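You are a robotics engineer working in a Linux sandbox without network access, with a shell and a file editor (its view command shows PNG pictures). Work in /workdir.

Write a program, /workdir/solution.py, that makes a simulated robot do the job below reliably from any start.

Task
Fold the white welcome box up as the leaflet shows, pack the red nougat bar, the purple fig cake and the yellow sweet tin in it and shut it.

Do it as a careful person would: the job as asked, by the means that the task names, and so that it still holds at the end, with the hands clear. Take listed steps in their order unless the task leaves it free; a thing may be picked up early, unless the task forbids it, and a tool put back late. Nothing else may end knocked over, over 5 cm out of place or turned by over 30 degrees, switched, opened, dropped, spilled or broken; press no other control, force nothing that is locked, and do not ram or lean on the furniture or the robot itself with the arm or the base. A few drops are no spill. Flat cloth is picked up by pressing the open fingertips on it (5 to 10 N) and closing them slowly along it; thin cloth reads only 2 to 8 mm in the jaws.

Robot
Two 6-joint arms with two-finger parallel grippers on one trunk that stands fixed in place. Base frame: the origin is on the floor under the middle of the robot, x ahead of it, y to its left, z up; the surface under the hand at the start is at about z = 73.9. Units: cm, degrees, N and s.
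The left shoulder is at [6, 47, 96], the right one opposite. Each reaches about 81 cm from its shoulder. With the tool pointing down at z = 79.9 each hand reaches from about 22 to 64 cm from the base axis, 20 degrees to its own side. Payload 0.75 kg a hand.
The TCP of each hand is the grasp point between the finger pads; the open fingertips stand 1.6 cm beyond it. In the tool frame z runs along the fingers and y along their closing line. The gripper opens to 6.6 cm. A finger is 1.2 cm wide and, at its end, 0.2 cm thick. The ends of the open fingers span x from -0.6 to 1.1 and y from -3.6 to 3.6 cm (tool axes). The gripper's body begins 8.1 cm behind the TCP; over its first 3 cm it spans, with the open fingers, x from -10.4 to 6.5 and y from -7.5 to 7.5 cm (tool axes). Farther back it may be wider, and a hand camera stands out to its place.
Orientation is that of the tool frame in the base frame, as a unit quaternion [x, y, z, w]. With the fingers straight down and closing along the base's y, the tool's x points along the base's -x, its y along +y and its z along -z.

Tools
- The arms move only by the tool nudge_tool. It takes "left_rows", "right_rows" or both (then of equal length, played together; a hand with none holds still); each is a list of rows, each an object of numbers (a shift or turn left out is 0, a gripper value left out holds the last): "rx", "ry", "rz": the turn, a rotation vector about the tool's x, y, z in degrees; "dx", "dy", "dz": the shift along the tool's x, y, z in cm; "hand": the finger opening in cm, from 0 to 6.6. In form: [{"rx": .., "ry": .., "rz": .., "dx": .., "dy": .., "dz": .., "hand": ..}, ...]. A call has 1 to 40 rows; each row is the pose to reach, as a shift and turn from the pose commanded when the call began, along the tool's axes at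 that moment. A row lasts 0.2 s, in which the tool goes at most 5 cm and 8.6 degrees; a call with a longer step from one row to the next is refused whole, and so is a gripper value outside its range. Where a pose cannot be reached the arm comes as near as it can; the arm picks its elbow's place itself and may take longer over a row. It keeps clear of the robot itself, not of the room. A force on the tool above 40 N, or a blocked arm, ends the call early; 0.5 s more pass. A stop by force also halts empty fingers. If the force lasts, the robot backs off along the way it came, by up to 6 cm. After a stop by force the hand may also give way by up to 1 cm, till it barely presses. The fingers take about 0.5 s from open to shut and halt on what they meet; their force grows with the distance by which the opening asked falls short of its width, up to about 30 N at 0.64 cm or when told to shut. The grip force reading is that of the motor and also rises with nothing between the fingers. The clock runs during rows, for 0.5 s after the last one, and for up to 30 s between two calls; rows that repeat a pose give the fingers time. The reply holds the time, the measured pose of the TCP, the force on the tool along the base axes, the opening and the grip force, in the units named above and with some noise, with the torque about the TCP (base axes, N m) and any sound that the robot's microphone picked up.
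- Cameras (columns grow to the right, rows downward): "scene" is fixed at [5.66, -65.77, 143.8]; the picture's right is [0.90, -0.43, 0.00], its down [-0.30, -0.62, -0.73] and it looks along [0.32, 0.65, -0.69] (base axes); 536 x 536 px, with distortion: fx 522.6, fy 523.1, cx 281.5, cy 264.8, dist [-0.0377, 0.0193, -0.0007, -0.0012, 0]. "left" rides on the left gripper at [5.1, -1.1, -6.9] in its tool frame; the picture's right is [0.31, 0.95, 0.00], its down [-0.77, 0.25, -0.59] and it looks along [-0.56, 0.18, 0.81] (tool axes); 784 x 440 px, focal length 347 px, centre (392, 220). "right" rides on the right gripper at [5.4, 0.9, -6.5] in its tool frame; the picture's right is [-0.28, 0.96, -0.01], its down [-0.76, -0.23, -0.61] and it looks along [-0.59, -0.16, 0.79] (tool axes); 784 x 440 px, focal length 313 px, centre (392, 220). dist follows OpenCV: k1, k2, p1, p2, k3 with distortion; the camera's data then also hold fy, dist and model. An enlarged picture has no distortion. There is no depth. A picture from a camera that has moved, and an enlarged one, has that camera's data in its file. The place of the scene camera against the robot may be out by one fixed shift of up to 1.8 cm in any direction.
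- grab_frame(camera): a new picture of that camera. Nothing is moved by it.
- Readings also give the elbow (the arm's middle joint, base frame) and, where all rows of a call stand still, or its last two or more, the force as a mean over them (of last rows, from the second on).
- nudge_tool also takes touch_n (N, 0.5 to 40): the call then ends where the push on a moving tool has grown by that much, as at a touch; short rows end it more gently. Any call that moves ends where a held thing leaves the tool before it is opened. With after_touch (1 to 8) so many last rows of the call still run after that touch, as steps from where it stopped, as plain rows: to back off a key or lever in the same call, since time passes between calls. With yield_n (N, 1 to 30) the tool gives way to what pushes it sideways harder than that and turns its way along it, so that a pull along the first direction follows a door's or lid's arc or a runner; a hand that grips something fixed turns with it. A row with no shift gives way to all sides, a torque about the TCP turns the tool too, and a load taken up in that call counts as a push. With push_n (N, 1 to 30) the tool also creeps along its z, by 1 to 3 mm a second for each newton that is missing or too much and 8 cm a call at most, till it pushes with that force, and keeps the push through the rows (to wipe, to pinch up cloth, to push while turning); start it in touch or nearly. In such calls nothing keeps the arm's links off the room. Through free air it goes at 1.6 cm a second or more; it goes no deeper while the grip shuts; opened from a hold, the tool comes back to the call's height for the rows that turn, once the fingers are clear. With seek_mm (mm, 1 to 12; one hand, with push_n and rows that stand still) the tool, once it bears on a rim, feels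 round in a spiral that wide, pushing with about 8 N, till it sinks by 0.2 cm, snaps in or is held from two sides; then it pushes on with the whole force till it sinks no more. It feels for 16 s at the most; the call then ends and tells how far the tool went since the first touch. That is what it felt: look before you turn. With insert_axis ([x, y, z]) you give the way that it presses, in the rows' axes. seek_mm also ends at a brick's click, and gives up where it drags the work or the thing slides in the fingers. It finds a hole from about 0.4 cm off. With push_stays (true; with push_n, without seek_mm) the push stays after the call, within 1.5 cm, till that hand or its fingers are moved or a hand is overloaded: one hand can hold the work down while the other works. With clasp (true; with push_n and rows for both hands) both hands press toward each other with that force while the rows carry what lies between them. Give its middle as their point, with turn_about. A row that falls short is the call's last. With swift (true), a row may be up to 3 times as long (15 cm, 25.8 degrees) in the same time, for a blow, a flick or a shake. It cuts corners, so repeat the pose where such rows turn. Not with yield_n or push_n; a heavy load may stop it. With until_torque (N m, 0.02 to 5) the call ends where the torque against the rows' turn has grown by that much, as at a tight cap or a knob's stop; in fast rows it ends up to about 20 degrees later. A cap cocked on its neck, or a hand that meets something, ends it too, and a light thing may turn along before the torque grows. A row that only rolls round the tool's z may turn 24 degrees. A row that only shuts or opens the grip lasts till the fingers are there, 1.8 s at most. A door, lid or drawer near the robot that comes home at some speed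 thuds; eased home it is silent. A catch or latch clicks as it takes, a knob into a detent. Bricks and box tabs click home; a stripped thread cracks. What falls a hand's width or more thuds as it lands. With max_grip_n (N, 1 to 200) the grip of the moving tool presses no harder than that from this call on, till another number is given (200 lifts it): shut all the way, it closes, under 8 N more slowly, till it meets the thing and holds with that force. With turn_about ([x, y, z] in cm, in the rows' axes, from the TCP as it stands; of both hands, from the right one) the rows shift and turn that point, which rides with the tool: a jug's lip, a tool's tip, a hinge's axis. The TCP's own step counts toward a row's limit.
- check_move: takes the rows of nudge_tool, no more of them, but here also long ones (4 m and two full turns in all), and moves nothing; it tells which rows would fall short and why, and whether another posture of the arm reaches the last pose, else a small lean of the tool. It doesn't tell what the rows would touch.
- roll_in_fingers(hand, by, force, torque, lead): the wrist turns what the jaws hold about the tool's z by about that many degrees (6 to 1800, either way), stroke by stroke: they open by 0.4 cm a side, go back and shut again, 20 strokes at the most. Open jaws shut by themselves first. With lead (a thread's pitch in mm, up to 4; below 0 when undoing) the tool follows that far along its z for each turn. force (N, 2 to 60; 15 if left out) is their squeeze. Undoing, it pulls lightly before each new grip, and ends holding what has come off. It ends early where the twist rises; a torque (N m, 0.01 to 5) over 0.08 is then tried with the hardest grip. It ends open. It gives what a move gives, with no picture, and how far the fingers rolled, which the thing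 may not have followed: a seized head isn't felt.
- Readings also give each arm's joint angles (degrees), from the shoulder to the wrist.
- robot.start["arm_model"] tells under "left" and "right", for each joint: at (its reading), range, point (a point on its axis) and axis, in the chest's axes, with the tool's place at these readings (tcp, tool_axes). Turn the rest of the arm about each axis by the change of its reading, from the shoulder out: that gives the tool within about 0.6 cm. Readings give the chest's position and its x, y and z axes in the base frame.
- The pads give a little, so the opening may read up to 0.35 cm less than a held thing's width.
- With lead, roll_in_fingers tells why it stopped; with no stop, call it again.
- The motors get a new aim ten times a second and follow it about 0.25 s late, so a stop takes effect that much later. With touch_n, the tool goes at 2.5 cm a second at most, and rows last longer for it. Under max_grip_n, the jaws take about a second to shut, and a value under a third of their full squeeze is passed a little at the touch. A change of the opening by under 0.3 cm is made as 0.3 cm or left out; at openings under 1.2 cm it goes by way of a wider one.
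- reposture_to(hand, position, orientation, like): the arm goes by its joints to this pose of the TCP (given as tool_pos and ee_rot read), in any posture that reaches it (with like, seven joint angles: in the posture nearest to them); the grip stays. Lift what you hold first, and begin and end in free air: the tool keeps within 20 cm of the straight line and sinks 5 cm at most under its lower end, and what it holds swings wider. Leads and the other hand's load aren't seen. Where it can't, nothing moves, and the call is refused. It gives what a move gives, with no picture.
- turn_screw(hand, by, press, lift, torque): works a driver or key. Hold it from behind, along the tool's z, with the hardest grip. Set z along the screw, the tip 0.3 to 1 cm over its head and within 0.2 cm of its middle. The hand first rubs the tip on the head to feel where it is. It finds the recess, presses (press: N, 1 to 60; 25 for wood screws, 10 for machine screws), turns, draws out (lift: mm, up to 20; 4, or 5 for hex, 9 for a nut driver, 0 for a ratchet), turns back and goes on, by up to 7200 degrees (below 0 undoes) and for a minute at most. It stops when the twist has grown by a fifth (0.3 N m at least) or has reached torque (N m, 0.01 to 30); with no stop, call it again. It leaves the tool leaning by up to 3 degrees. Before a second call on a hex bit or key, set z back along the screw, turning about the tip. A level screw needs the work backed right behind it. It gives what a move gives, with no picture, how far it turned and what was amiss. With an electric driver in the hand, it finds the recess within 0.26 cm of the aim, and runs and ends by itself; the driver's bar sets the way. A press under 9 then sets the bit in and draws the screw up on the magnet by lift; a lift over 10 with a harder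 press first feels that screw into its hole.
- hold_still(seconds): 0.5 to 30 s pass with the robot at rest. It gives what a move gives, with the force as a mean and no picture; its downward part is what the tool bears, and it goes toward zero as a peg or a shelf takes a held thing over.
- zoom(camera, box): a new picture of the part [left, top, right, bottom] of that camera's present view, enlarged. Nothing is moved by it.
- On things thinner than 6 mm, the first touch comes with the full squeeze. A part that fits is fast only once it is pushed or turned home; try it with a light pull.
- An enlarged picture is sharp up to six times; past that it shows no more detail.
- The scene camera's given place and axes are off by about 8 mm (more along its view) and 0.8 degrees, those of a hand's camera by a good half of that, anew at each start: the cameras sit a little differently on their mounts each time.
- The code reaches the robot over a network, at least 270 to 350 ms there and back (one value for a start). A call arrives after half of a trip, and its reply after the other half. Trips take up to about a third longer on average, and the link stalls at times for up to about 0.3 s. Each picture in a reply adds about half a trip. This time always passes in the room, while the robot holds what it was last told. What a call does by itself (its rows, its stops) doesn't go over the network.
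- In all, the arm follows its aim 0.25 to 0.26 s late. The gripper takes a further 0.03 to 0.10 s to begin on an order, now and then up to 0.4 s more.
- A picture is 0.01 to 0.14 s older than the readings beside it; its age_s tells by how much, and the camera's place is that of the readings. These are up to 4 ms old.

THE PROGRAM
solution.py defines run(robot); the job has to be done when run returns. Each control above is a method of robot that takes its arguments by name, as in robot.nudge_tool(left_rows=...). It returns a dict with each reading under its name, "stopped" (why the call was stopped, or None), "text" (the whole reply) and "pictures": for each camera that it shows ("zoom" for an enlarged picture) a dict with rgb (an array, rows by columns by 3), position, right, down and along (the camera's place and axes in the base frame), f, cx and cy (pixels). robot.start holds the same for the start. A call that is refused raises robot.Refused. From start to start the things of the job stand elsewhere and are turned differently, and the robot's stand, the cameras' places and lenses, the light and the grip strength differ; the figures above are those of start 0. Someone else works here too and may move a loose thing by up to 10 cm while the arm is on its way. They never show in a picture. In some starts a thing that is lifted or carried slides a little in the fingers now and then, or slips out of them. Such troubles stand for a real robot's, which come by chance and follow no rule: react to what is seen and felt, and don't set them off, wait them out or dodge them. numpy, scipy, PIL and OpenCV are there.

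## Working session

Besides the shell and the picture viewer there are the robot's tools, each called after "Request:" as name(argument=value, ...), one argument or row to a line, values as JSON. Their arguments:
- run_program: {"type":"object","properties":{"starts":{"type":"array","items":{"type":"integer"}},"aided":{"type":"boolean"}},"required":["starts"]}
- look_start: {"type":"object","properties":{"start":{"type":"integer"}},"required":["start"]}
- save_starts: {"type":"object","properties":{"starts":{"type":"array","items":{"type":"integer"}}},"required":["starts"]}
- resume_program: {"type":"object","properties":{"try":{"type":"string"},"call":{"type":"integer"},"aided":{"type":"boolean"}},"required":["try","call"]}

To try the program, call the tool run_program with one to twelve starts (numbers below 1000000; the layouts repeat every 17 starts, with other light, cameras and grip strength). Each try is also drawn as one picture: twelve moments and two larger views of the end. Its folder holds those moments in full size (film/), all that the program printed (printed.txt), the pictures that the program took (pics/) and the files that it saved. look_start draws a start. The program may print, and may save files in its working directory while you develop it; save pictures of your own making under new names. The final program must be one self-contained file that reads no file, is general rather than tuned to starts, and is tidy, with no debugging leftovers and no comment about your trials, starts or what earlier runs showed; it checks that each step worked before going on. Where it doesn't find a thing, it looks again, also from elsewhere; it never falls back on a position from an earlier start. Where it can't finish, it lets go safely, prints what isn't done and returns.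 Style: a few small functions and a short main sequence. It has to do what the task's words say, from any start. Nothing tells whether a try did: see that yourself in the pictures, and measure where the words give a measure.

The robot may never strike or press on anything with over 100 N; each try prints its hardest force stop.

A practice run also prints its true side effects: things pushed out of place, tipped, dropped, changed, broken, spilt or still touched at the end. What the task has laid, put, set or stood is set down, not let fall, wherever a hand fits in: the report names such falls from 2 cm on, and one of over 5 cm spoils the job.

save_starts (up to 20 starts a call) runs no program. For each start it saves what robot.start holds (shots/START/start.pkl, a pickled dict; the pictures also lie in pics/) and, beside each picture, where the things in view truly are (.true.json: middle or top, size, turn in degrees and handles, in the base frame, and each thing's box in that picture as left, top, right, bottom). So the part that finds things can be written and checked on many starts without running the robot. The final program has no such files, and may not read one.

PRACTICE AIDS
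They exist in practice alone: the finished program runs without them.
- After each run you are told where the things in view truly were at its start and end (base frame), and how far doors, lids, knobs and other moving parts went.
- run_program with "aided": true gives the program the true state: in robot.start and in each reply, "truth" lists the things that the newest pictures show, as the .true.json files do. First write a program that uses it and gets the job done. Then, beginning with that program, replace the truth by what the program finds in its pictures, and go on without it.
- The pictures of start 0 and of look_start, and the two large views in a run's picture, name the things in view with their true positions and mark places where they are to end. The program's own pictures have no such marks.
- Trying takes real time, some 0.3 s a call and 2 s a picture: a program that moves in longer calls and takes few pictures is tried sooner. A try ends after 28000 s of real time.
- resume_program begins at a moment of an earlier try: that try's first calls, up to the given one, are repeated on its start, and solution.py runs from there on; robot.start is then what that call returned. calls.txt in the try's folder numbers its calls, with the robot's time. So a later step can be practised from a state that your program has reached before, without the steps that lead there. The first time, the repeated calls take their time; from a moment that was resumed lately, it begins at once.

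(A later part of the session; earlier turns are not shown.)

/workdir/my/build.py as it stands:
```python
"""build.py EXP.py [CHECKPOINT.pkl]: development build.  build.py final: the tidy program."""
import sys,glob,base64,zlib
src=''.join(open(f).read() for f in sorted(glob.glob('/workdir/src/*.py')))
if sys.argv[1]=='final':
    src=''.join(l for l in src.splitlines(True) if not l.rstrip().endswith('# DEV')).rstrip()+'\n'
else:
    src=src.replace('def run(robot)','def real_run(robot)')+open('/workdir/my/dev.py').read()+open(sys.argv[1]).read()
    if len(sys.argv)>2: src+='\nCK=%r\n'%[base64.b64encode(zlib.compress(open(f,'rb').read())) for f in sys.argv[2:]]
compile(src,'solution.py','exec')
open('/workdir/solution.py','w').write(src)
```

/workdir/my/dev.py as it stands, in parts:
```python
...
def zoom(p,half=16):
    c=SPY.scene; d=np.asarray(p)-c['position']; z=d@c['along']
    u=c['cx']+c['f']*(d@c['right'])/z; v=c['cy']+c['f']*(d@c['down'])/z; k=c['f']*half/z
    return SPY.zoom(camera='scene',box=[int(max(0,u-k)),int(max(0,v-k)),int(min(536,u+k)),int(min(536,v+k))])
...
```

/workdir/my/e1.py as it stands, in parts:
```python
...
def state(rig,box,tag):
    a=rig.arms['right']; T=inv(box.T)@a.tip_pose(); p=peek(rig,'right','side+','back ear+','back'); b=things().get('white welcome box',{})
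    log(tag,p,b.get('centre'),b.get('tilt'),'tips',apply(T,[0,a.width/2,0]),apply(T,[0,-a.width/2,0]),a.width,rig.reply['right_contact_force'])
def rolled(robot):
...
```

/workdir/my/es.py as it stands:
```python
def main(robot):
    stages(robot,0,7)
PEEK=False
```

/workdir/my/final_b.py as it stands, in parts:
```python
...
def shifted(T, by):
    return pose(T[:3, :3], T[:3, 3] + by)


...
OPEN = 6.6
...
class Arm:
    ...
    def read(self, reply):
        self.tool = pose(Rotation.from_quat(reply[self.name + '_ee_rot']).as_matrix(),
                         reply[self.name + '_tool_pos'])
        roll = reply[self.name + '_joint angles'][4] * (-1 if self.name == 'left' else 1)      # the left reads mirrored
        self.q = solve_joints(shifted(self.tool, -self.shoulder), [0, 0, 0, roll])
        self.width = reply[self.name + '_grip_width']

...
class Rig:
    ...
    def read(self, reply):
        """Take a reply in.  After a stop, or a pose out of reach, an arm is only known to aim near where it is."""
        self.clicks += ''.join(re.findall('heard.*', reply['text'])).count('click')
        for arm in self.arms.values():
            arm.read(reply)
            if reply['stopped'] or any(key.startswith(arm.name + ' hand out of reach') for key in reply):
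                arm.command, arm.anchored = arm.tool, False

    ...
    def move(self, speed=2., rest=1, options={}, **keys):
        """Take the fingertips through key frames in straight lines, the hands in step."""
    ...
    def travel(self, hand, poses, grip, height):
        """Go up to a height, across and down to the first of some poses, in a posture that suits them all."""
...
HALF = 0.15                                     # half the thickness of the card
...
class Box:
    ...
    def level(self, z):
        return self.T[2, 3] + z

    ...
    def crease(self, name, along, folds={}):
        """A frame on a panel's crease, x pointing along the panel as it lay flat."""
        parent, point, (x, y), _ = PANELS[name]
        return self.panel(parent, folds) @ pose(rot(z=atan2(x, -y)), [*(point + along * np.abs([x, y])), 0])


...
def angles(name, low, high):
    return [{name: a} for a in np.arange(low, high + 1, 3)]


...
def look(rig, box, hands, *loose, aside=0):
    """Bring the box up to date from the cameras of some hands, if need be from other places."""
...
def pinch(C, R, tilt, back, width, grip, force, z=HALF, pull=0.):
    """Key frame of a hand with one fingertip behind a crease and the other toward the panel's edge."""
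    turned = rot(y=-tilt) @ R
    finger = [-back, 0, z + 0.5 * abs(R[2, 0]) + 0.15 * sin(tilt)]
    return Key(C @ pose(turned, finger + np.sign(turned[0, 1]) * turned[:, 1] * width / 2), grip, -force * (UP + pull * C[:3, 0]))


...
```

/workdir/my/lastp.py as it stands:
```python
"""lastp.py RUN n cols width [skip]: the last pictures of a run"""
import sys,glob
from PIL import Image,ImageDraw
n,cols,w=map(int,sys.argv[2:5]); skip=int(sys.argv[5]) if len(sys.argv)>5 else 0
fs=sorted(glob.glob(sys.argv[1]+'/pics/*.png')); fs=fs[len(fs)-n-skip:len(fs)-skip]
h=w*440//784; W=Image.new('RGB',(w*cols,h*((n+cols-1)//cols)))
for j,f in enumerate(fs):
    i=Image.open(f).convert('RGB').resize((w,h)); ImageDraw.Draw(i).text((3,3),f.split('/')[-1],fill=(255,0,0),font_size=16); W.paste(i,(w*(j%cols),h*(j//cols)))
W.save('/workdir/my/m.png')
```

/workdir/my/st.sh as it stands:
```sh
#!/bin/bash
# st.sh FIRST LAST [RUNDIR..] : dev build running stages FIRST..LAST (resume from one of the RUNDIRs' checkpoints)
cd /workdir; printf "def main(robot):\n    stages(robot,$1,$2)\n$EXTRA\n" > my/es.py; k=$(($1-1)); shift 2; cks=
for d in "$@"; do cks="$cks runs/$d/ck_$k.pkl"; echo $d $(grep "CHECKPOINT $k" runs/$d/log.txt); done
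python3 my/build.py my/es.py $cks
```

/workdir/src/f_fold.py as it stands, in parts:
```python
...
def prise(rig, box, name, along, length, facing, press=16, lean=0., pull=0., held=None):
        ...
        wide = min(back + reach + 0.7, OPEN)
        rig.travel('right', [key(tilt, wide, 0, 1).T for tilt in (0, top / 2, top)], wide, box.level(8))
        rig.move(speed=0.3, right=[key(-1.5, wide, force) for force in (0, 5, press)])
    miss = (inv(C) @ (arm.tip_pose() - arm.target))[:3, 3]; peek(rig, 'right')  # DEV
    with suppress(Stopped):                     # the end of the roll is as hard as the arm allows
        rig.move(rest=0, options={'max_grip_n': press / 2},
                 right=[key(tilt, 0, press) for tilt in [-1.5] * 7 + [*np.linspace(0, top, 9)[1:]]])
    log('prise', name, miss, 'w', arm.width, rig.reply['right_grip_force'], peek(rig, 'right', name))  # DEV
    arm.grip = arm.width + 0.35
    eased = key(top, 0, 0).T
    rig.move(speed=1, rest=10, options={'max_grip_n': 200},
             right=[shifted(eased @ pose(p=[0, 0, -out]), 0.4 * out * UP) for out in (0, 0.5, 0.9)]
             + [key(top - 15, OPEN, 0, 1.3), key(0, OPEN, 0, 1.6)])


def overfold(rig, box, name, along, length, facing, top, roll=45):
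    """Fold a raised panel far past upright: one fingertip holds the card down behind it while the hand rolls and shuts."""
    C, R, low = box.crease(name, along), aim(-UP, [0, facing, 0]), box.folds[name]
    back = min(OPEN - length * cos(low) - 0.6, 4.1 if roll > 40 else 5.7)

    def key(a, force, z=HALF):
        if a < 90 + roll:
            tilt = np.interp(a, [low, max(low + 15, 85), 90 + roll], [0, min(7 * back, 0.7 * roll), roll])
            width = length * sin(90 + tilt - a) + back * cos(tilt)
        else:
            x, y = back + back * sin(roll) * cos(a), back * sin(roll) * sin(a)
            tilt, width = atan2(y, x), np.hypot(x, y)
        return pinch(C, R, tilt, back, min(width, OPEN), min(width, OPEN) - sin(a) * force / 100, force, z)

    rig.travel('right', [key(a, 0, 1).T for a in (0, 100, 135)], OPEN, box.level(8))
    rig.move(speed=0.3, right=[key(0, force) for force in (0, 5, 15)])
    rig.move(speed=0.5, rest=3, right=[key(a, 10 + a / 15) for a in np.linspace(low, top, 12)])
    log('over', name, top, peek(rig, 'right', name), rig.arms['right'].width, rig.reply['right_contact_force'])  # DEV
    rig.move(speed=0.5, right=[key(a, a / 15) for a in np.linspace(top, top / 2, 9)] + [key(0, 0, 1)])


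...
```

```bash
cd /workdir && d=$(ls -d runs/* | tail -1); cat $d/log.txt; cat $d/calls.txt | tail -9; python3 my/lastp.py $d 4 2 520; grep -B3 -A3 '40 N\|STOPPED' runs/07[4578]*/log.txt | grep -v '~' | cut -c1-170 | head -90
```

```text
restored 0
step side+=22 backE+=25 back=-1 [31.8, -13.5, 74.8] 0 tips [  6.88 -10.76   0.51] [ 10.35 -10.71   4.96] 5.64 [5.0, 4.8, -8.8]
step side+=22 backE+=25 back=-2 [31.2, -13.5, 75.0] 1 tips [  6.16 -10.8    0.87] [ 10.06 -10.79   5.88] 6.35 [3.9, 4.1, -8.7]
step side+=22 backE+=25 back=-2 [30.0, -13.5, 75.2] 2 tips [  4.99 -10.72   1.21] [  8.91 -10.69   6.21] 6.35 [4.5, 5.8, -8.9]
step side+=22 backE+=25 back=-0 [29.7, -13.7, 74.7] 0 tips [  4.99 -10.65   4.41] [ 11.34 -10.65   4.43] 6.35 [-8.1, -5.2, 1.9]
199 467.9 s nudge_tool
200 469.5 s nudge_tool
201 469.8 s grab_frame
202 471.7 s nudge_tool
203 472.1 s grab_frame
204 474.4 s nudge_tool
205 474.8 s grab_frame
206 479.3 s nudge_tool
207 479.7 s grab_frame
runs/074_start103/log.txt-  see #521 0.75 [39.94 -5.24] -0.5 err [0.3 0.5] 
runs/074_start103/log.txt-prise wing- [-0.02 -0.06  0.07] w 4.13 6.0 wing-=82
runs/074_start103/log.txt-  see #531 0.73 [40.37 -4.91] 1.2 err [0.3 0.5] wing-=41
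runs/074_start103/log.txt:   !! 534 stopped in row 25 (right hand): the force on the tool passed its limit at 40 N (the readings are from after the stop); the commanded p
runs/074_start103/log.txt:   !! STOPPED 
runs/074_start103/log.txt-    overfold(rig, box, name, *crease, top, 45 if top < 150 else 33)
runs/074_start103/log.txt:  File "solut Stopped('stopped in row 25 (right hand): the force on the tool passed its limit at 40 N (t
runs/074_start103/log.txt-  see #543 0.65 [41.52 -4.24] 7.7 err [0.3 0.4] wing-=77
runs/074_start103/log.txt-  see #549 0.69 [40.58 -5.08] 0.8 err [0.3 0.4] 
runs/074_start103/log.txt-over wing- 176 wing-=172 2.39 [0.4, 1.5, 27.2]
--
runs/074_start104/log.txt-  see #238 0.93 [ 33.47 -15.65] 0.8 err [-0.  -0.6] side+=81 backE+=-3
runs/074_start104/log.txt-  see #244 0.96 [ 37.26 -13.97] 0.2 err [-0.  -0.7] 
runs/074_start104/log.txt:   !! 249 stopped in row 16 (right hand): the force on the tool passed its limit at 40 N (the readings are from after the stop); the commanded p
runs/074_start104/log.txt-prise back ear- [-0.05  0.07  0.03] w 5.66 8.9 backE-=49
runs/074_start104/log.txt-  see #256 0.95 [ 37.19 -13.5 ] -0.9 err [-0.  -0.6] side-=-0 backE-=-3/23
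runs/074_start104/log.txt-prise back ear- [-0.12 -0.07  0.01] w 4.85 4.3 backE-=78
--
runs/074_start104/log.txt-  see #341 0.92 [ 40.64 -15.57] -2.8 err [-0.2 -0.7] side-=56 backE-=48/65
runs/074_start104/log.txt-  see #347 0.92 [ 37.61 -15.7 ] -2.6 err [-0.1 -0.6] backE-=48/65
runs/074_start104/log.txt:   !! 350 stopped in row 13 (right hand): the force on the tool passed its limit at 40 N (the readings are from after the stop); the commanded p
runs/074_start104/log.txt:   !! STOPPED 
runs/074_start104/log.txt-    overfold(rig, box, side, 4.5, 5.15, -sign, 135 if box.folds[side] < 55 else 150)
runs/074_start104/log.txt-  see #356 0.90 [ 40.29 -15.8 ] -5.7 err [-0.1 -0.6] side-=56 backE-=-0/65
runs/074_start104/log.txt-  see #366 0.78 [ 37.64 -15.14] -1.7 err [-0.1 -0.4] backE-=-0/65
--
runs/075_start120/log.txt-  see #243 0.83 [ 32.03 -15.68] 2.0 err [0.5 0.2] side+=76 backE+=0
runs/075_start120/log.txt-  see #249 0.95 [ 37.35 -13.89] 0.9 err [0.5 0.3] 
runs/075_start120/log.txt:   !! 254 stopped in row 16 (right hand): the force on the tool passed its limit at 40 N (the readings are from after the stop); the commanded p
runs/075_start120/log.txt-prise back ear- [-0.01  0.03 -0.04] w 5.7 7.4 backE-=49
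runs/075_start120/log.txt-  see #261 0.96 [ 37.61 -13.34] 0.2 err [0.5 0.3] side-=1 backE-=24
runs/075_start120/log.txt-prise side- [-0.01  0.16 -0.02] w 5.04 5.7 side-=57
--
runs/075_start122/log.txt-  see #187 0.98 [ 31.62 -13.51] -0.1 err [ 0.7 -0.4] side+=23 backE+=23
runs/075_start122/log.txt-  see #193 0.99 [ 33.66 -13.73] -0.8 err [ 0.7 -0.3] 
runs/075_start122/log.txt:   !! 197 stopped in row 21 (right hand): the force on the tool passed its limit at 40 N (the readings are from after the stop); the commanded p
runs/075_start122/log.txt-prise side+ [-0.14  0.08 -0.08] w 4.68 2.7 side+=67
runs/075_start122/log.txt-  see #203 0.85 [ 32.15 -14.08] -0.7 err [ 0.7 -0.4] side+=35 backE+=23
--
runs/075_start134/log.txt-  see #197 0.97 [ 31.85 -13.42] 0.0 err [-0.4 -0.7] side+=23 backE+=23
runs/075_start134/log.txt-  see #203 0.99 [ 33.61 -14.15] -0.5 err [-0.3 -0.6] 
runs/075_start134/log.txt:   !! 207 stopped in row 21 (right hand): the force on the tool passed its limit at 40 N (the readings are from after the stop); the commanded p
runs/075_start134/log.txt-prise side+ [-0.14  0.01 -0.14] w 4.65 3.6 side+=65
runs/075_start134/log.txt-  see #213 0.85 [ 32.11 -14.44] -0.8 err [-0.4 -0.7] side+=34 backE+=24
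--
runs/077_start208/log.txt-  see #245 0.95 [ 37.46 -13.22] -0.1 err [ 0.2 -0. ] side-=1 backE-=23
runs/077_start208/log.txt-prise side- [-0.02 -0.02  0.05] w 5.07 7.1 
runs/077_start208/log.txt-  see #251 0.95 [ 38.05 -13.47] -1.8 err [0.1 0. ] side-=25 backE-=24
runs/077_start208/log.txt:   !! 254 stopped in row 16 (right hand): the force on the tool passed its limit at 40 N (the readings are from after the stop); the commanded p
runs/077_start208/log.txt-prise side- [-0.07  0.01  0.03] w 4.51 1.2 
runs/077_start208/log.txt-  see #259 0.91 [ 38.58 -13.72] -3.9 err [ 0.2 -0. ] side-=45 backE-=24
--
runs/078_start216/log.txt-  see #169 0.98 [ 33.24 -13.91] 0.6 err [ 0.9 -0.3] 
runs/078_start216/log.txt:   !! 173 stopped in row 16 (right hand): the force on the tool passed its limit at 40 N (the readings are from after the stop); the commanded p
runs/078_start216/log.txt-prise back ear+ [-0.13 -0.18 -0.01] w 5.81 7.1 
runs/078_start216/log.txt-  see #179 0.95 [ 32.92 -13.61] 1.5 err [ 0.9 -0.4] side+=-0 backE+=23
runs/078_start216/log.txt-prise side+ [-0.32  0.04 -0.05] w 4.79 6.1 
--
runs/078_start220/log.txt-  see #218 0.94 [ 37.4 -13.8] 0.2 err [ 0.6 -0.5] 
runs/078_start220/log.txt:   !! 222 stopped in row 16 (right hand): the force on the tool passed its limit at 40 N (the readings are from after the stop); the commanded p
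runs/078_start220/log.txt-prise back ear- [-0.08 -0.05  0.02] w 5.65 5.3 
runs/078_start220/log.txt-  see #228 0.89 [ 37.63 -13.31] -1.0 err [ 0.5 -0.4] side-=0 backE-=23
runs/078_start220/log.txt-prise side- [-0.1   0.06  0.06] w 5.08 7.7 
```

View /workdir/my/m.png

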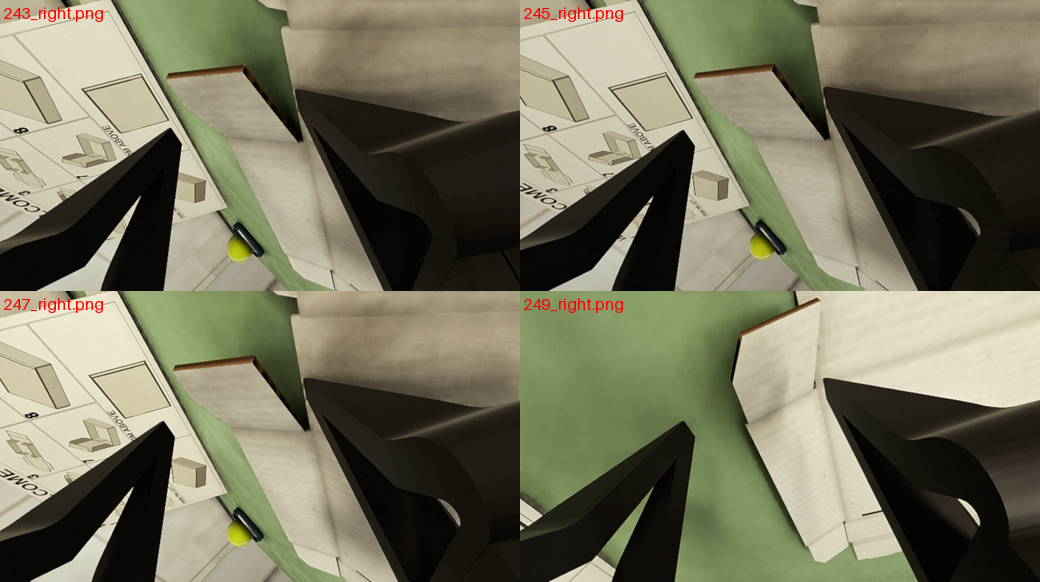

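```bash
cd /workdir
cat my/eh.py > my/e1.py; cat >> my/e1.py <<'E'
def main(robot):
    rig,box,arm,key,top,C,R=rolled(robot)
    arm.grip = arm.width
    rig.move(speed=1, rest=0, options={'max_grip_n': 200}, right=[key(top,w,9) for w in np.linspace(arm.width,OPEN,7)[1:]])
    state(rig,box,'open')
    rig.move(speed=1, rest=0, right=[key(top,OPEN,0),key(top,OPEN,0,1.3)])
    state(rig,box,'lift')
    rig.move(speed=1, rest=0, right=[key(0,OPEN,0,2.5)])
    state(rig,box,'unroll')
E
python3 my/build.py my/e1.py runs/079_start310/ck_re.pkl
```

```text
(no output)
```

Request:
resume_program(
  try="079_start310",
  call=199,
  aided=true,
)

```text
start 310: the program ran to its end; ended at 478 s after 6 calls; force stops 0; side effects: none; picture: runs/085_start310/film.png
truly, at the start (base frame, cm): white welcome box middle [36.8, -10.9, 74.7], turned -161.0 degrees; red nougat bar middle [28.2, 13.5, 75.5], turned -113.0 degrees; white welcome box inside top [36.8, -11.1, 74.9], turned -161.0 degrees; purple fig cake middle [42.7, 16.3, 75.6], turned 82.0 degrees; yellow sweet tin middle [43.0, 25.1, 75.6], turned -114.0 degrees; white welcome box inner wall middle [31.3, 5.1, 74.7], turned to -0.0 degrees (shut 90.0, open 0.0); white welcome box left front ear middle [43.2, 3.2, 74.7], turned to -0.0 degrees (shut 90.0, open 0.0); white welcome box wall top middle [32.2, 2.4, 74.7], turned to -0.0 degrees (shut 90.0, open 0.0); white welcome box front wall middle [33.1, -0.3, 74.7], turned to -0.0 degrees (shut 90.0, open 0.0); white welcome box right side middle [26.6, -14.4, 74.7], turned to -0.0 degrees (shut 90.0, open 0.0); white welcome box right front ear middle [23.0, -3.8, 74.7], turned to -0.0 degrees (shut 90.0, open 0.0); tennis ball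 middle [66.3, 24.0, 78.3], turned 59.0 degrees; white welcome box right back ear middle [30.2, -25.0, 74.7], turned to 0.0 degrees (shut 90.0, open 0.0); white welcome box back wall middle [40.4, -21.6, 74.7], turned to -0.0 degrees (shut 90.0, open 0.0); white welcome box left side middle [46.9, -7.5, 74.7], turned to -0.0 degrees (shut 90.0, open 0.0); blue trinket dish middle [66.3, 24.0, 75.6], turned -121.0 degrees
truly, at the end (base frame, cm): white welcome box middle [31.9, -13.4, 74.7], turned -178.0 degrees; red nougat bar middle [32.8, 31.7, 75.5], turned -90.0 degrees; white welcome box inside top [31.9, -13.5, 74.9], turned -178.0 degrees; purple fig cake middle [40.5, 33.0, 75.6], turned 90.0 degrees; yellow sweet tin middle [34.9, 42.2, 75.6], turned -88.0 degrees; white welcome box left back ear middle [42.4, -23.8, 76.8], turned to 25.3 degrees (shut 90.0, open 0.0); white welcome box left side middle [42.4, -12.9, 75.7], turned to 21.1 degrees (shut 90.0, open 0.0); white welcome box back wall middle [32.3, -24.6, 74.7], turned to 0.1 degrees (shut 90.0, open 0.0); white welcome box left lid wing middle [42.5, -35.2, 74.7], turned to 0.2 degrees (shut 90.0, open 0.0); white welcome box lid middle [32.8, -35.3, 74.7], turned to -0.1 degrees (shut 90.0, open 0.0); white welcome box left front ear middle [41.9, -1.7, 75.6], turned to -0.0 degrees (shut 90.0, open 0.0); white welcome box right back ear middle [21.6, -25.0, 74.8], turned to 1.2 degrees (shut 90.0, open 0.0); white welcome box right lid wing middle [23.1, -36.0, 74.7], turned to 0.2 degrees (shut 90.0, open 0.0); white welcome box lid flap middle [33.2, -45.5, 74.8], turned to 0.8 degrees (shut 90.0, open 0.0); white welcome box right side middle [21.2, -13.8, 74.7], turned to 0.0 degrees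 (shut 90.0, open 0.0); white welcome box front wall middle [31.4, -2.1, 74.7], turned to 0.3 degrees (shut 90.0, open 0.0)
truly, parts that move: white welcome box inner wall turns from 90 (shut) to 0 (open) degrees: -0 at the start, -0 to -0 on the way, -0 at the end; white welcome box left front ear turns from 90 (shut) to 0 (open) degrees: -0 at the start, -0 to 0.1 on the way, -0 at the end; white welcome box wall top turns from 90 (shut) to 0 (open) degrees: -0 at the start, -0 to -0 on the way, -0 at the end; white welcome box front wall turns from 90 (shut) to 0 (open) degrees: -0 at the start, -0 to 0.3 on the way, 0.3 at the end; white welcome box right side turns from 90 (shut) to 0 (open) degrees: -0 at the start, -0 to 0.1 on the way, 0 at the end; white welcome box right front ear turns from 90 (shut) to 0 (open) degrees: -0 at the start, -0 to -0 on the way, -0 at the end; white welcome box right back ear turns from 90 (shut) to 0 (open) degrees: 0 at the start, 0 to 6.2 on the way, 1.2 at the end; white welcome box back wall turns from 90 (shut) to 0 (open) degrees: -0 at the start, -2.8 to 6.6 on the way, 0.1 at the end
```

```bash
cd /workdir && d=$(ls -d runs/* | tail -1); cat $d/log.txt; cat $d/calls.txt | tail -7; python3 my/lastp.py $d 3 3 520
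```

```text
restored 0
open side+=22 backE+=25 back=-0 [32.1, -13.4, 74.7] 0 tips [  7.24 -10.56   0.39] [ 11.27 -10.46   5.38] 6.42 [-0.1, -2.2, 10.7]
lift side+=22 backE+=25 back=-3 [32.2, -13.4, 75.3] 2 tips [  7.18 -10.7    1.37] [ 11.25 -10.69   6.56] 6.6 [3.8, 5.0, -9.3]
unroll side+=21 backE+=25 back=0 [31.9, -13.4, 74.7] 0 tips [  7.09 -10.63   2.5 ] [ 13.69 -10.63   2.52] 6.6 [-9.1, -4.9, 2.4]
199 467.9 s nudge_tool
200 470.2 s nudge_tool
201 470.5 s grab_frame
202 472.3 s nudge_tool
203 472.7 s grab_frame
204 477.4 s nudge_tool
205 477.7 s grab_frame
```

View /workdir/my/m.png

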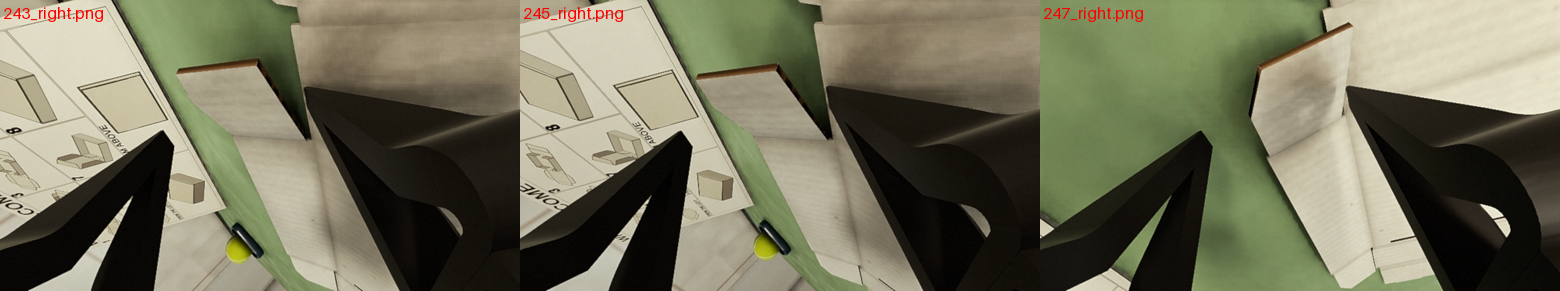

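```bash
cd /workdir && cat my/eh.py > my/e1.py; cat >> my/e1.py <<'E'
def main(robot):
    rig,box,arm,key,top,C,R=rolled(robot)
    arm.grip = arm.width
    rig.move(speed=1, rest=0, options={'max_grip_n': 200}, right=[key(top,w,9) for w in np.linspace(arm.width,OPEN,7)[1:]])
    rig.move(speed=1, rest=0, right=[key(top,OPEN,0),key(top,OPEN,0,1.3)])
    state(rig,box,'lift')
    robot.zoom(camera='right',box=[400,100,540,240])
    rig.move(speed=1, rest=0, right=[key(0,OPEN,0,2.5)])
    state(rig,box,'unroll')
    for back in (2,.9,.5,.2,-.1):
        look(rig,box,['right'],angles('side+',0,48),angles('back ear+',0,48),aside=5)
        C=box.crease('side+',-10.6)
        k=lambda tilt,f,z=HALF: pinch(C,R,tilt,back,OPEN,OPEN,f,z)
        rig.travel('right',[k(0,0,4).T,k(26,0,3).T,k(top,0,1).T],OPEN,box.level(8))
        rig.move(speed=1,right=[shifted(k(top,0,2).T,-1.5*C[:3,0]),shifted(k(top,0,.6).T,-.7*C[:3,0])])
        rig.move(speed=.3,rest=8,right=[k(top,0,.3),k(top,5),k(top,14)])
        state(rig,box,'press %s'%back)
        rig.move(speed=1, rest=0, right=[k(top,0),shifted(k(top,0,1.1).T,-.7*C[:3,0])])
        state(rig,box,'lift')
        rig.move(speed=1, rest=0, right=[shifted(k(0,0,3).T,-.7*C[:3,0])])
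        state(rig,box,'unroll')
E
python3 my/build.py my/e1.py runs/079_start310/ck_re.pkl
```

```text
(no output)
```

Request:
resume_program(
  try="079_start310",
  call=199,
  aided=true,
)

```text
start 310: the program ran to its end; ended at 592 s after 56 calls; force stops 0; side effects: none; picture: runs/086_start310/film.png
truly, at the start (base frame, cm): white welcome box middle [36.8, -10.9, 74.7], turned -161.0 degrees; red nougat bar middle [28.2, 13.5, 75.5], turned -113.0 degrees; white welcome box inside top [36.8, -11.1, 74.9], turned -161.0 degrees; purple fig cake middle [42.7, 16.3, 75.6], turned 82.0 degrees; yellow sweet tin middle [43.0, 25.1, 75.6], turned -114.0 degrees; white welcome box inner wall middle [31.3, 5.1, 74.7], turned to -0.0 degrees (shut 90.0, open 0.0); white welcome box left front ear middle [43.2, 3.2, 74.7], turned to -0.0 degrees (shut 90.0, open 0.0); white welcome box wall top middle [32.2, 2.4, 74.7], turned to -0.0 degrees (shut 90.0, open 0.0); white welcome box front wall middle [33.1, -0.3, 74.7], turned to -0.0 degrees (shut 90.0, open 0.0); white welcome box right side middle [26.6, -14.4, 74.7], turned to -0.0 degrees (shut 90.0, open 0.0); white welcome box right front ear middle [23.0, -3.8, 74.7], turned to -0.0 degrees (shut 90.0, open 0.0); tennis ball middle [66.3, 24.0, 78.3], turned 59.0 degrees; white welcome box right back ear middle [30.2, -25.0, 74.7], turned to 0.0 degrees (shut 90.0, open 0.0); white welcome box back wall middle [40.4, -21.6, 74.7], turned to -0.0 degrees (shut 90.0, open 0.0); white welcome box left side middle [46.9, -7.5, 74.7], turned to -0.0 degrees (shut 90.0, open 0.0); blue trinket dish middle [66.3, 24.0, 75.6], turned -121.0 degrees
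truly, at the end (base frame, cm): white welcome box middle [27.8, -14.8, 74.7], turned -178.0 degrees; red nougat bar middle [32.8, 31.7, 75.5], turned -90.0 degrees; white welcome box inside top [27.8, -15.0, 74.9], turned -178.0 degrees; purple fig cake middle [40.5, 33.0, 75.6], turned 90.0 degrees; yellow sweet tin middle [34.9, 42.2, 75.6], turned -88.0 degrees; white welcome box left back ear middle [38.3, -25.4, 76.8], turned to 24.7 degrees (shut 90.0, open 0.0); white welcome box left side middle [38.4, -14.5, 75.6], turned to 20.9 degrees (shut 90.0, open 0.0); white welcome box back wall middle [28.2, -26.1, 74.7], turned to -0.0 degrees (shut 90.0, open 0.0); white welcome box left lid wing middle [38.2, -36.8, 74.7], turned to 0.4 degrees (shut 90.0, open 0.0); white welcome box lid middle [28.5, -36.8, 74.7], turned to 0.0 degrees (shut 90.0, open 0.0); white welcome box left front ear middle [38.0, -3.3, 75.6], turned to -0.1 degrees (shut 90.0, open 0.0); white welcome box front wall middle [27.5, -3.6, 74.7], turned to -0.0 degrees (shut 90.0, open 0.0); white welcome box right lid wing middle [18.9, -37.4, 74.7], turned to 0.4 degrees (shut 90.0, open 0.0); white welcome box lid flap middle [28.8, -47.0, 74.7], turned to 0.1 degrees (shut 90.0, open 0.0); white welcome box wall top middle [27.4, -0.7, 74.7], turned to 0.0 degrees (shut 90.0, open 0.0); white welcome box inner wall middle [27.3, 2.1, 74.7], turned to 0.1 degrees (shut 90.0, open 0.0)
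truly, parts that move: white welcome box inner wall turns from 90 (shut) to 0 (open) degrees: -0 at the start, -0 to 0.1 on the way, 0.1 at the end; white welcome box left front ear turns from 90 (shut) to 0 (open) degrees: -0 at the start, -0.1 to 0.1 on the way, -0.1 at the end; white welcome box wall top turns from 90 (shut) to 0 (open) degrees: -0 at the start, -0 to -0 on the way, 0 at the end; white welcome box front wall turns from 90 (shut) to 0 (open) degrees: -0 at the start, -0 to 0.3 on the way, -0 at the end; white welcome box right side turns from 90 (shut) to 0 (open) degrees: -0 at the start, -0.3 to 0.1 on the way, -0.3 at the end; white welcome box right front ear turns from 90 (shut) to 0 (open) degrees: -0 at the start, -0 to -0 on the way, -0 at the end; white welcome box right back ear turns from 90 (shut) to 0 (open) degrees: 0 at the start, -0.5 to 6.2 on the way, -0.5 at the end; white welcome box back wall turns from 90 (shut) to 0 (open) degrees: -0 at the start, -2.8 to 6.6 on the way, -0 at the end
```

```bash
cd /workdir && d=$(ls -d runs/* | tail -1); cat $d/log.txt; cp $d/pics/*zoom*.png my/m.png
```

```text
restored 0
lift side+=22 backE+=25 back=-3 [32.3, -13.5, 75.3] 2 tips [  7.29 -10.77   1.41] [ 11.34 -10.79   6.62] 6.6 [3.3, 4.0, -10.1]
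unroll side+=21 backE+=25 back=0 [32.0, -13.4, 74.7] 0 tips [  7.09 -10.62   2.52] [ 13.69 -10.62   2.54] 6.6 [-9.3, -5.7, 2.1]
  see #8 0.89 [ 32.04 -13.49] 2.5 err [ 0.  -0.1] side+=21 backE+=25
press 2 side+=21 backE+=25 back=-0 [32.0, -13.4, 74.7] 0 tips [  5.94 -10.5    0.42] [  9.91 -10.46   5.33] 6.32 [-4.3, -3.5, 20.2]
lift side+=21 backE+=25 back=-3 [31.6, -13.5, 75.4] 2 tips [  5.43 -10.74   1.11] [  9.51 -10.7    6.3 ] 6.6 [4.2, 4.8, -9.3]
unroll side+=21 backE+=25 back=0 [30.9, -13.8, 74.7] 0 tips [  5.39 -10.65   2.94] [ 11.99 -10.67   2.95] 6.6 [-8.6, -5.3, 2.1]
  see #18 0.87 [ 30.96 -13.84] 2.8 err [ 0.1 -0. ] side+=21 backE+=25
press 0.9 side+=21 backE+=25 back=-0 [31.0, -13.7, 74.7] 0 tips [  7.07 -10.46   0.42] [ 11.03 -10.39   5.34] 6.32 [-4.7, -4.3, 20.5]
lift side+=21 backE+=25 back=-2 [30.4, -13.9, 75.2] 1 tips [  6.37 -10.7    1.05] [ 10.46 -10.66   6.23] 6.6 [4.5, 4.0, -9.2]
unroll side+=21 backE+=25 back=-0 [30.1, -14.1, 74.7] 0 tips [  6.48 -10.64   2.97] [ 13.08 -10.65   2.98] 6.6 [-7.9, -5.7, 1.8]
  see #28 0.87 [ 30.21 -14.12] 2.6 err [ 0.1 -0. ] side+=21 backE+=25
press 0.5 side+=21 backE+=25 back=-0 [30.2, -14.1, 74.7] 0 tips [  7.5  -10.52   0.41] [ 11.45 -10.44   5.3 ] 6.29 [-5.3, -6.3, 20.9]
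lift side+=21 backE+=25 back=-3 [29.8, -14.2, 75.2] 1 tips [  6.96 -10.74   1.14] [ 11.04 -10.73   6.33] 6.6 [3.9, 5.2, -10.2]
unroll side+=21 backE+=25 back=-0 [29.4, -14.3, 74.7] 0 tips [  6.84 -10.62   2.97] [ 13.44 -10.63   2.98] 6.6 [-8.3, -5.3, 2.2]
  see #38 0.85 [ 29.46 -14.35] 2.3 err [ 0.1 -0.1] side+=21 backE+=25
press 0.2 side+=21 backE+=25 back=-0 [29.5, -14.3, 74.7] 0 tips [  7.8  -10.55   0.41] [ 11.75 -10.5    5.3 ] 6.29 [-6.6, -4.7, 24.2]
lift side+=21 backE+=25 back=-2 [29.0, -14.4, 75.2] 1 tips [  7.15 -10.75   1.03] [ 11.25 -10.73   6.21] 6.6 [4.2, 5.2, -9.8]
unroll side+=21 backE+=25 back=-0 [28.6, -14.5, 74.7] 0 tips [  7.23 -10.69   2.94] [ 13.83 -10.67   2.98] 6.6 [-8.0, -4.9, 2.5]
  see #48 0.85 [ 28.66 -14.55] 2.2 err [ 0.1 -0.1] side+=21 backE+=25
press -0.1 side+=21 backE+=25 back=-0 [28.6, -14.5, 74.7] 0 tips [  8.08 -10.43   0.42] [ 11.99 -10.37   5.31] 6.26 [-5.1, -4.6, 22.3]
lift side+=21 backE+=25 back=-2 [28.3, -14.6, 75.2] 1 tips [  7.51 -10.68   1.13] [ 11.6  -10.67   6.31] 6.6 [4.5, 5.0, -9.3]
unroll side+=21 backE+=25 back=-0 [27.8, -14.8, 74.7] 0 tips [  7.5  -10.66   2.99] [ 14.1  -10.66   2.98] 6.6 [-8.0, -5.9, 1.7]
```

View /workdir/my/m.png

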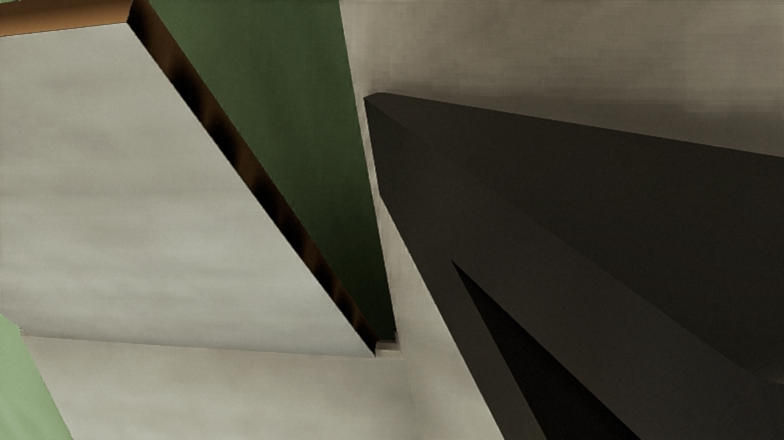

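```bash
cd /workdir; cat my/eh.py > my/e1.py; cat >> my/e1.py <<'E'
def main(robot):
    rig,box,arm,key,top,C,R=rolled(robot)
    robot.hold_still(seconds=4); rig.move(right=key(top,0,16)); state(rig,box,'crept')
    arm.grip = arm.width
    rig.move(speed=1, rest=0, options={'max_grip_n': 200}, right=[key(top,w,9) for w in np.linspace(arm.width,OPEN,7)[1:]])
    state(rig,box,'open')
    robot.zoom(camera='right',box=[400,100,540,240])
    rig.move(speed=1, rest=0, right=[key(top,OPEN,0),key(top,OPEN,0,1.3)])
    state(rig,box,'lift')
    for t in (44,36,28,20,12,4):
        rig.move(speed=1, rest=0, right=[key(t,OPEN,0,1.3)])
        state(rig,box,'unroll %d'%t)
    rig.move(speed=1, rest=0, right=[key(4,OPEN,0,3)])
    state(rig,box,'up')
    for back in (2,):
        look(rig,box,['right'],angles('side+',0,48),angles('back ear+',0,48),aside=5)
        C=box.crease('side+',-10.6)
        k=lambda tilt,f,z=HALF: pinch(C,R,tilt,back,OPEN,OPEN,f,z)
        rig.travel('right',[k(0,0,4).T,k(26,0,3).T,k(top,0,1).T],OPEN,box.level(8))
        rig.move(speed=1,right=[shifted(k(top,0,2).T,-1.5*C[:3,0]),shifted(k(top,0,.6).T,-.7*C[:3,0])])
        rig.move(speed=.3,rest=8,right=[k(top,0,.3),k(top,5),k(top,14)])
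        rig.move(speed=1, rest=0, right=[k(top,0),k(top,0,1.3)])
        for t in (44,36,28,20,12):
            rig.move(speed=1, rest=0, right=[k(t,0,1.5)])
            state(rig,box,'unroll %d'%t)
E
python3 my/build.py my/e1.py runs/079_start310/ck_re.pkl
```

```text
(no output)
```

Request:
resume_program(
  try="079_start310",
  call=199,
  aided=true,
)

```text
start 310: the program ran to its end; ended at 521 s after 38 calls; force stops 0; side effects: none; picture: runs/087_start310/film.png
truly, at the start (base frame, cm): white welcome box middle [36.8, -10.9, 74.7], turned -161.0 degrees; red nougat bar middle [28.2, 13.5, 75.5], turned -113.0 degrees; white welcome box inside top [36.8, -11.1, 74.9], turned -161.0 degrees; purple fig cake middle [42.7, 16.3, 75.6], turned 82.0 degrees; yellow sweet tin middle [43.0, 25.1, 75.6], turned -114.0 degrees; white welcome box inner wall middle [31.3, 5.1, 74.7], turned to -0.0 degrees (shut 90.0, open 0.0); white welcome box left front ear middle [43.2, 3.2, 74.7], turned to -0.0 degrees (shut 90.0, open 0.0); white welcome box wall top middle [32.2, 2.4, 74.7], turned to -0.0 degrees (shut 90.0, open 0.0); white welcome box front wall middle [33.1, -0.3, 74.7], turned to -0.0 degrees (shut 90.0, open 0.0); white welcome box right side middle [26.6, -14.4, 74.7], turned to -0.0 degrees (shut 90.0, open 0.0); white welcome box right front ear middle [23.0, -3.8, 74.7], turned to -0.0 degrees (shut 90.0, open 0.0); tennis ball middle [66.3, 24.0, 78.3], turned 59.0 degrees; white welcome box right back ear middle [30.2, -25.0, 74.7], turned to 0.0 degrees (shut 90.0, open 0.0); white welcome box back wall middle [40.4, -21.6, 74.7], turned to -0.0 degrees (shut 90.0, open 0.0); white welcome box left side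 middle [46.9, -7.5, 74.7], turned to -0.0 degrees (shut 90.0, open 0.0); blue trinket dish middle [66.3, 24.0, 75.6], turned -121.0 degrees
truly, at the end (base frame, cm): white welcome box middle [32.1, -13.5, 74.7], turned -178.0 degrees; red nougat bar middle [32.8, 31.7, 75.5], turned -90.0 degrees; white welcome box inside top [32.1, -13.7, 74.9], turned -178.0 degrees; purple fig cake middle [40.5, 33.0, 75.6], turned 90.0 degrees; yellow sweet tin middle [34.9, 42.2, 75.6], turned -88.0 degrees; white welcome box left back ear middle [42.5, -24.0, 76.9], turned to 24.1 degrees (shut 90.0, open 0.0); white welcome box back wall middle [32.6, -24.7, 74.7], turned to -0.0 degrees (shut 90.0, open 0.0); white welcome box left side middle [42.6, -13.1, 75.9], turned to 25.8 degrees (shut 90.0, open 0.0); white welcome box left lid wing middle [42.7, -35.4, 74.7], turned to 0.1 degrees (shut 90.0, open 0.0); white welcome box lid middle [33.0, -35.4, 74.7], turned to 0.1 degrees (shut 90.0, open 0.0); white welcome box right back ear middle [21.9, -25.1, 74.8], turned to 0.3 degrees (shut 90.0, open 0.0); white welcome box left front ear middle [42.1, -1.9, 75.9], turned to 0.1 degrees (shut 90.0, open 0.0); white welcome box right lid wing middle [23.4, -36.2, 74.7], turned to 0.1 degrees (shut 90.0, open 0.0); white welcome box right side middle [21.4, -14.0, 74.7], turned to -0.0 degrees (shut 90.0, open 0.0); white welcome box lid flap middle [33.5, -45.7, 74.7], turned to 0.0 degrees (shut 90.0, open 0.0); white welcome box front wall middle [31.7, -2.3, 74.7], turned to -0.2 degrees (shut 90.0, open 0.0)
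truly, parts that move: white welcome box inner wall turns from 90 (shut) to 0 (open) degrees: -0 at the start, -0 to -0 on the way, -0 at the end; white welcome box left front ear turns from 90 (shut) to 0 (open) degrees: -0 at the start, -0 to 0.1 on the way, 0.1 at the end; white welcome box wall top turns from 90 (shut) to 0 (open) degrees: -0 at the start, -0 to -0 on the way, -0 at the end; white welcome box front wall turns from 90 (shut) to 0 (open) degrees: -0 at the start, -0.2 to 0.3 on the way, -0.2 at the end; white welcome box right side turns from 90 (shut) to 0 (open) degrees: -0 at the start, -0 to 0.1 on the way, -0 at the end; white welcome box right front ear turns from 90 (shut) to 0 (open) degrees: -0 at the start, -0 to -0 on the way, -0 at the end; white welcome box right back ear turns from 90 (shut) to 0 (open) degrees: 0 at the start, 0 to 6.2 on the way, 0.3 at the end; white welcome box back wall turns from 90 (shut) to 0 (open) degrees: -0 at the start, -2.7 to 6.6 on the way, -0 at the end
```

```bash
cd /workdir && d=$(ls -d runs/* | tail -1); cat $d/log.txt; cp $d/pics/*zoom*.png my/m.png
```

```text
restored 0
crept side+=50 backE+=40 back=7 [32.4, -13.4, 75.7] 7 tips [  7.48 -10.53   0.46] [ 10.4  -10.65   3.96] 4.56 [9.8, 2.0, 15.4]
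open side+=26 backE+=25 back=-0 [32.1, -13.4, 74.7] 0 tips [  7.25 -10.57   0.42] [ 11.25 -10.47   5.4 ] 6.39 [0.2, -2.2, 7.3]
lift side+=26 backE+=25 back=-3 [32.2, -13.5, 75.3] 2 tips [  7.25 -10.76   1.34] [ 11.3  -10.75   6.55] 6.6 [4.4, 5.1, -10.1]
unroll 44 side+=26 backE+=25 back=-3 [32.1, -13.4, 76.1] 5 tips [  7.12 -10.74   1.24] [ 11.86 -10.7    5.84] 6.6 [-0.9, -0.5, -7.9]
unroll 36 side+=26 backE+=25 back=-0 [32.0, -13.5, 74.7] 0 tips [  7.1  -10.68   1.31] [ 12.44 -10.66   5.19] 6.6 [0.2, -0.5, -5.6]
unroll 28 side+=26 backE+=25 back=-0 [32.1, -13.4, 74.7] 0 tips [  7.15 -10.7    1.38] [ 12.98 -10.67   4.48] 6.6 [-5.4, -5.2, 3.1]
unroll 20 side+=26 backE+=25 back=-0 [32.1, -13.4, 74.7] 0 tips [  7.13 -10.52   1.33] [ 13.33 -10.51   3.59] 6.6 [-7.2, -5.6, 2.5]
unroll 12 side+=26 backE+=25 back=-0 [32.1, -13.4, 74.7] 0 tips [  7.14 -10.66   1.27] [ 13.59 -10.64   2.66] 6.6 [-7.3, -5.4, 2.5]
unroll 4 side+=26 backE+=24 back=0 [32.2, -13.5, 74.7] 0 tips [  7.09 -10.62   1.25] [ 13.68 -10.61   1.72] 6.6 [-8.8, -5.6, 1.6]
up side+=26 backE+=24 back=0 [32.2, -13.5, 74.7] 0 tips [  7.18 -10.55   2.91] [ 13.77 -10.53   3.35] 6.6 [0.2, 0.0, -6.6]
  see #24 0.88 [ 32.2  -13.57] 2.8 err [-0.  -0.1] side+=26 backE+=24
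unroll 44 side+=26 backE+=24 back=-3 [32.4, -13.5, 76.5] 9 tips [  6.01 -10.73   1.49] [ 10.78 -10.67   6.06] 6.6 [-1.7, -0.4, -7.4]
unroll 36 side+=26 backE+=24 back=-2 [32.3, -13.5, 76.6] 10 tips [  5.97 -10.75   1.53] [ 11.31 -10.66   5.41] 6.6 [-0.6, 0.5, -7.4]
unroll 28 side+=26 backE+=24 back=-0 [32.1, -13.5, 74.7] 0 tips [  6.05 -10.6    1.59] [ 11.86 -10.57   4.71] 6.6 [-5.5, -4.6, 3.5]
unroll 20 side+=26 backE+=24 back=-0 [32.1, -13.5, 74.7] 0 tips [  6.12 -10.64   1.54] [ 12.31 -10.63   3.83] 6.6 [-6.6, -5.2, 1.3]
unroll 12 side+=26 backE+=24 back=-0 [32.1, -13.5, 74.7] 0 tips [  6.05 -10.6    1.48] [ 12.5  -10.58   2.89] 6.6 [-6.9, -5.1, 2.2]
```

View /workdir/my/m.png

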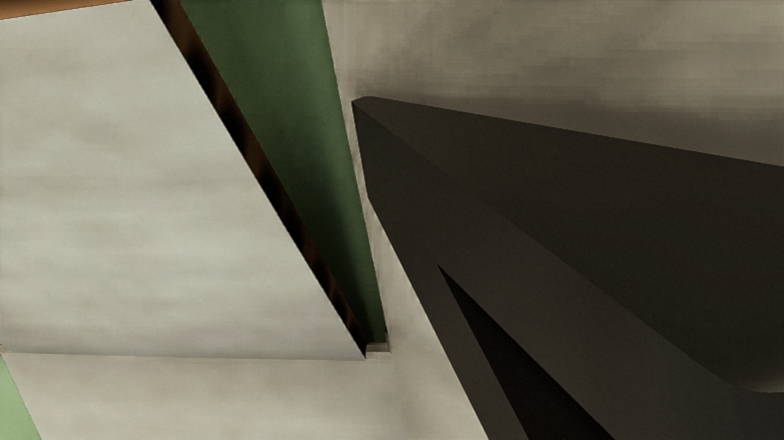

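```bash
cd /workdir && cp -r src my/src_b && python3 - <<'E'
p='src/f_fold.py'; s=open(p).read()
old=s[s.index("    arm.grip = arm.width + 0.35\n    eased = key(top"):s.index("\n\ndef overfold")]
new='''    arm.grip = arm.width                        # the card stays held down while the panel springs back
    opening = [key(top, width, press / 2) for width in np.linspace(max(arm.width, 3), OPEN, 7)]
    rig.move(speed=1, rest=3, options={'max_grip_n': 200}, right=opening + [key(20, OPEN, 0), key(20, OPEN, 0, 1.6)])
'''
open(p,'w').write(s.replace(old,new))
E
sed -n '/^def prise/,/^def overfold/p' src/f_fold.py | tail -12; python3 my/dry.py 1 4 runs/078_start212/ck_0.pkl 2>&1 | grep -i 'prise\|error\|time' | head -20; EXTRA="PEEK=False" my/st.sh 0 7
```

```text
        rig.move(speed=0.3, right=[key(-1.5, wide, force) for force in (0, 5, press)])
    miss = (inv(C) @ (arm.tip_pose() - arm.target))[:3, 3]; peek(rig, 'right')  # DEV
    with suppress(Stopped):                     # the end of the roll is as hard as the arm allows
        rig.move(rest=0, options={'max_grip_n': press / 2},
                 right=[key(tilt, 0, press) for tilt in [-1.5] * 7 + [*np.linspace(0, top, 9)[1:]]])
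    log('prise', name, miss, 'w', arm.width, rig.reply['right_grip_force'], peek(rig, 'right', name))  # DEV
    arm.grip = arm.width                        # the card stays held down while the panel springs back
    opening = [key(top, width, press / 2) for width in np.linspace(max(arm.width, 3), OPEN, 7)]
    rig.move(speed=1, rest=3, options={'max_grip_n': 200}, right=opening + [key(20, OPEN, 0), key(20, OPEN, 0, 1.6)])


def overfold(rig, box, name, along, length, facing, top, roll=45):
fold_sides>fold_side>prise r 16 table=1.7 body=1.7floor 
fold_sides>fold_side>prise r 20 table=0.6 body=0.6floor 
fold_sides>fold_side>prise>travel r 10 leaf=2.0 
fold_sides>fold_side>prise r 7 leaf=1.4 
fold_sides>fold_side>prise r 24 table=2.0 leaf=1.7 body=1.9floor 
fold_sides>fold_side>prise r 24 table=1.0 body=0.9floor 
fold_sides>fold_side>prise>travel r 11 leaf=2.1 
fold_sides>fold_side>prise r 7 leaf=1.4 
fold_sides>fold_side>prise r 21 table=2.0 leaf=1.8 body=2.0floor 
fold_sides>fold_side>prise r 22 table=1.7 body=1.7floor 
fold_sides>fold_side>prise r 16 table=1.7 body=1.7floor 
fold_sides>fold_side>prise r 20 table=0.6 body=0.6floor 
fold_sides>fold_side>prise r 16 table=2.0 body=1.9floor 
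fold_sides>fold_side>prise r 20 table=1.0 body=0.9back 
fold_sides>fold_side>prise r 16 table=2.0 body=2.0floor 
fold_sides>fold_side>prise r 19 table=1.7 body=1.7floor 
crease_lid>crease_lid_panel>prise>travel r 11 leaf=1.0 fing=0.5wing+ 
crease_lid>crease_lid_panel>prise l 4 body=2.1top 
crease_lid>crease_lid_panel>prise r 5 leaf=1.3 
crease_lid>crease_lid_panel>prise rl 12 body=2.1top 
```

```bash
cd /workdir && sed -i 's/np.linspace(max(arm.width, 3), OPEN, 7)/np.linspace(max(arm.width, 3.8), OPEN, 7)/' src/f_fold.py; python3 my/dry.py 4 4 runs/078_start212/ck_0.pkl 2>&1 | grep -i 'prise\|error\|time' | head -20; EXTRA="PEEK=False" my/st.sh 0 7
```

```text
crease_lid>crease_lid_panel>prise>travel r 11 leaf=1.0 fing=0.5wing+ 
crease_lid>crease_lid_panel>prise l 4 body=2.1top 
crease_lid>crease_lid_panel>prise r 5 leaf=1.3 
crease_lid>crease_lid_panel>prise rl 12 body=2.1top 
crease_lid>crease_lid_panel>prise r 25 table=1.7 plat=1.4 body=1.7lid 
crease_lid>crease_lid_panel>prise r 26 table=1.3 plat=1.2 body=1.3lid 
crease_lid>crease_lid_panel>prise>travel r 20 fing=0.5flap 
crease_lid>crease_lid_panel>prise l 4 body=2.1top 
crease_lid>crease_lid_panel>prise rl 12 body=2.1top 
crease_lid>crease_lid_panel>prise r 16 table=1.6 body=1.6wing+ 
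crease_lid>crease_lid_panel>prise r 19 table=1.3 body=1.3wing+ 
crease_lid>crease_lid_panel>prise>travel r 12 fing=0.5wing- 
crease_lid>crease_lid_panel>prise l 4 body=2.1top 
crease_lid>crease_lid_panel>prise rl 13 body=2.1top 
crease_lid>crease_lid_panel>prise r 16 table=1.7 leaf=0.8 body=1.7lid 
crease_lid>crease_lid_panel>prise r 19 table=1.3 leaf=0.4 body=1.3lid 
time [275.3000000000001]
```

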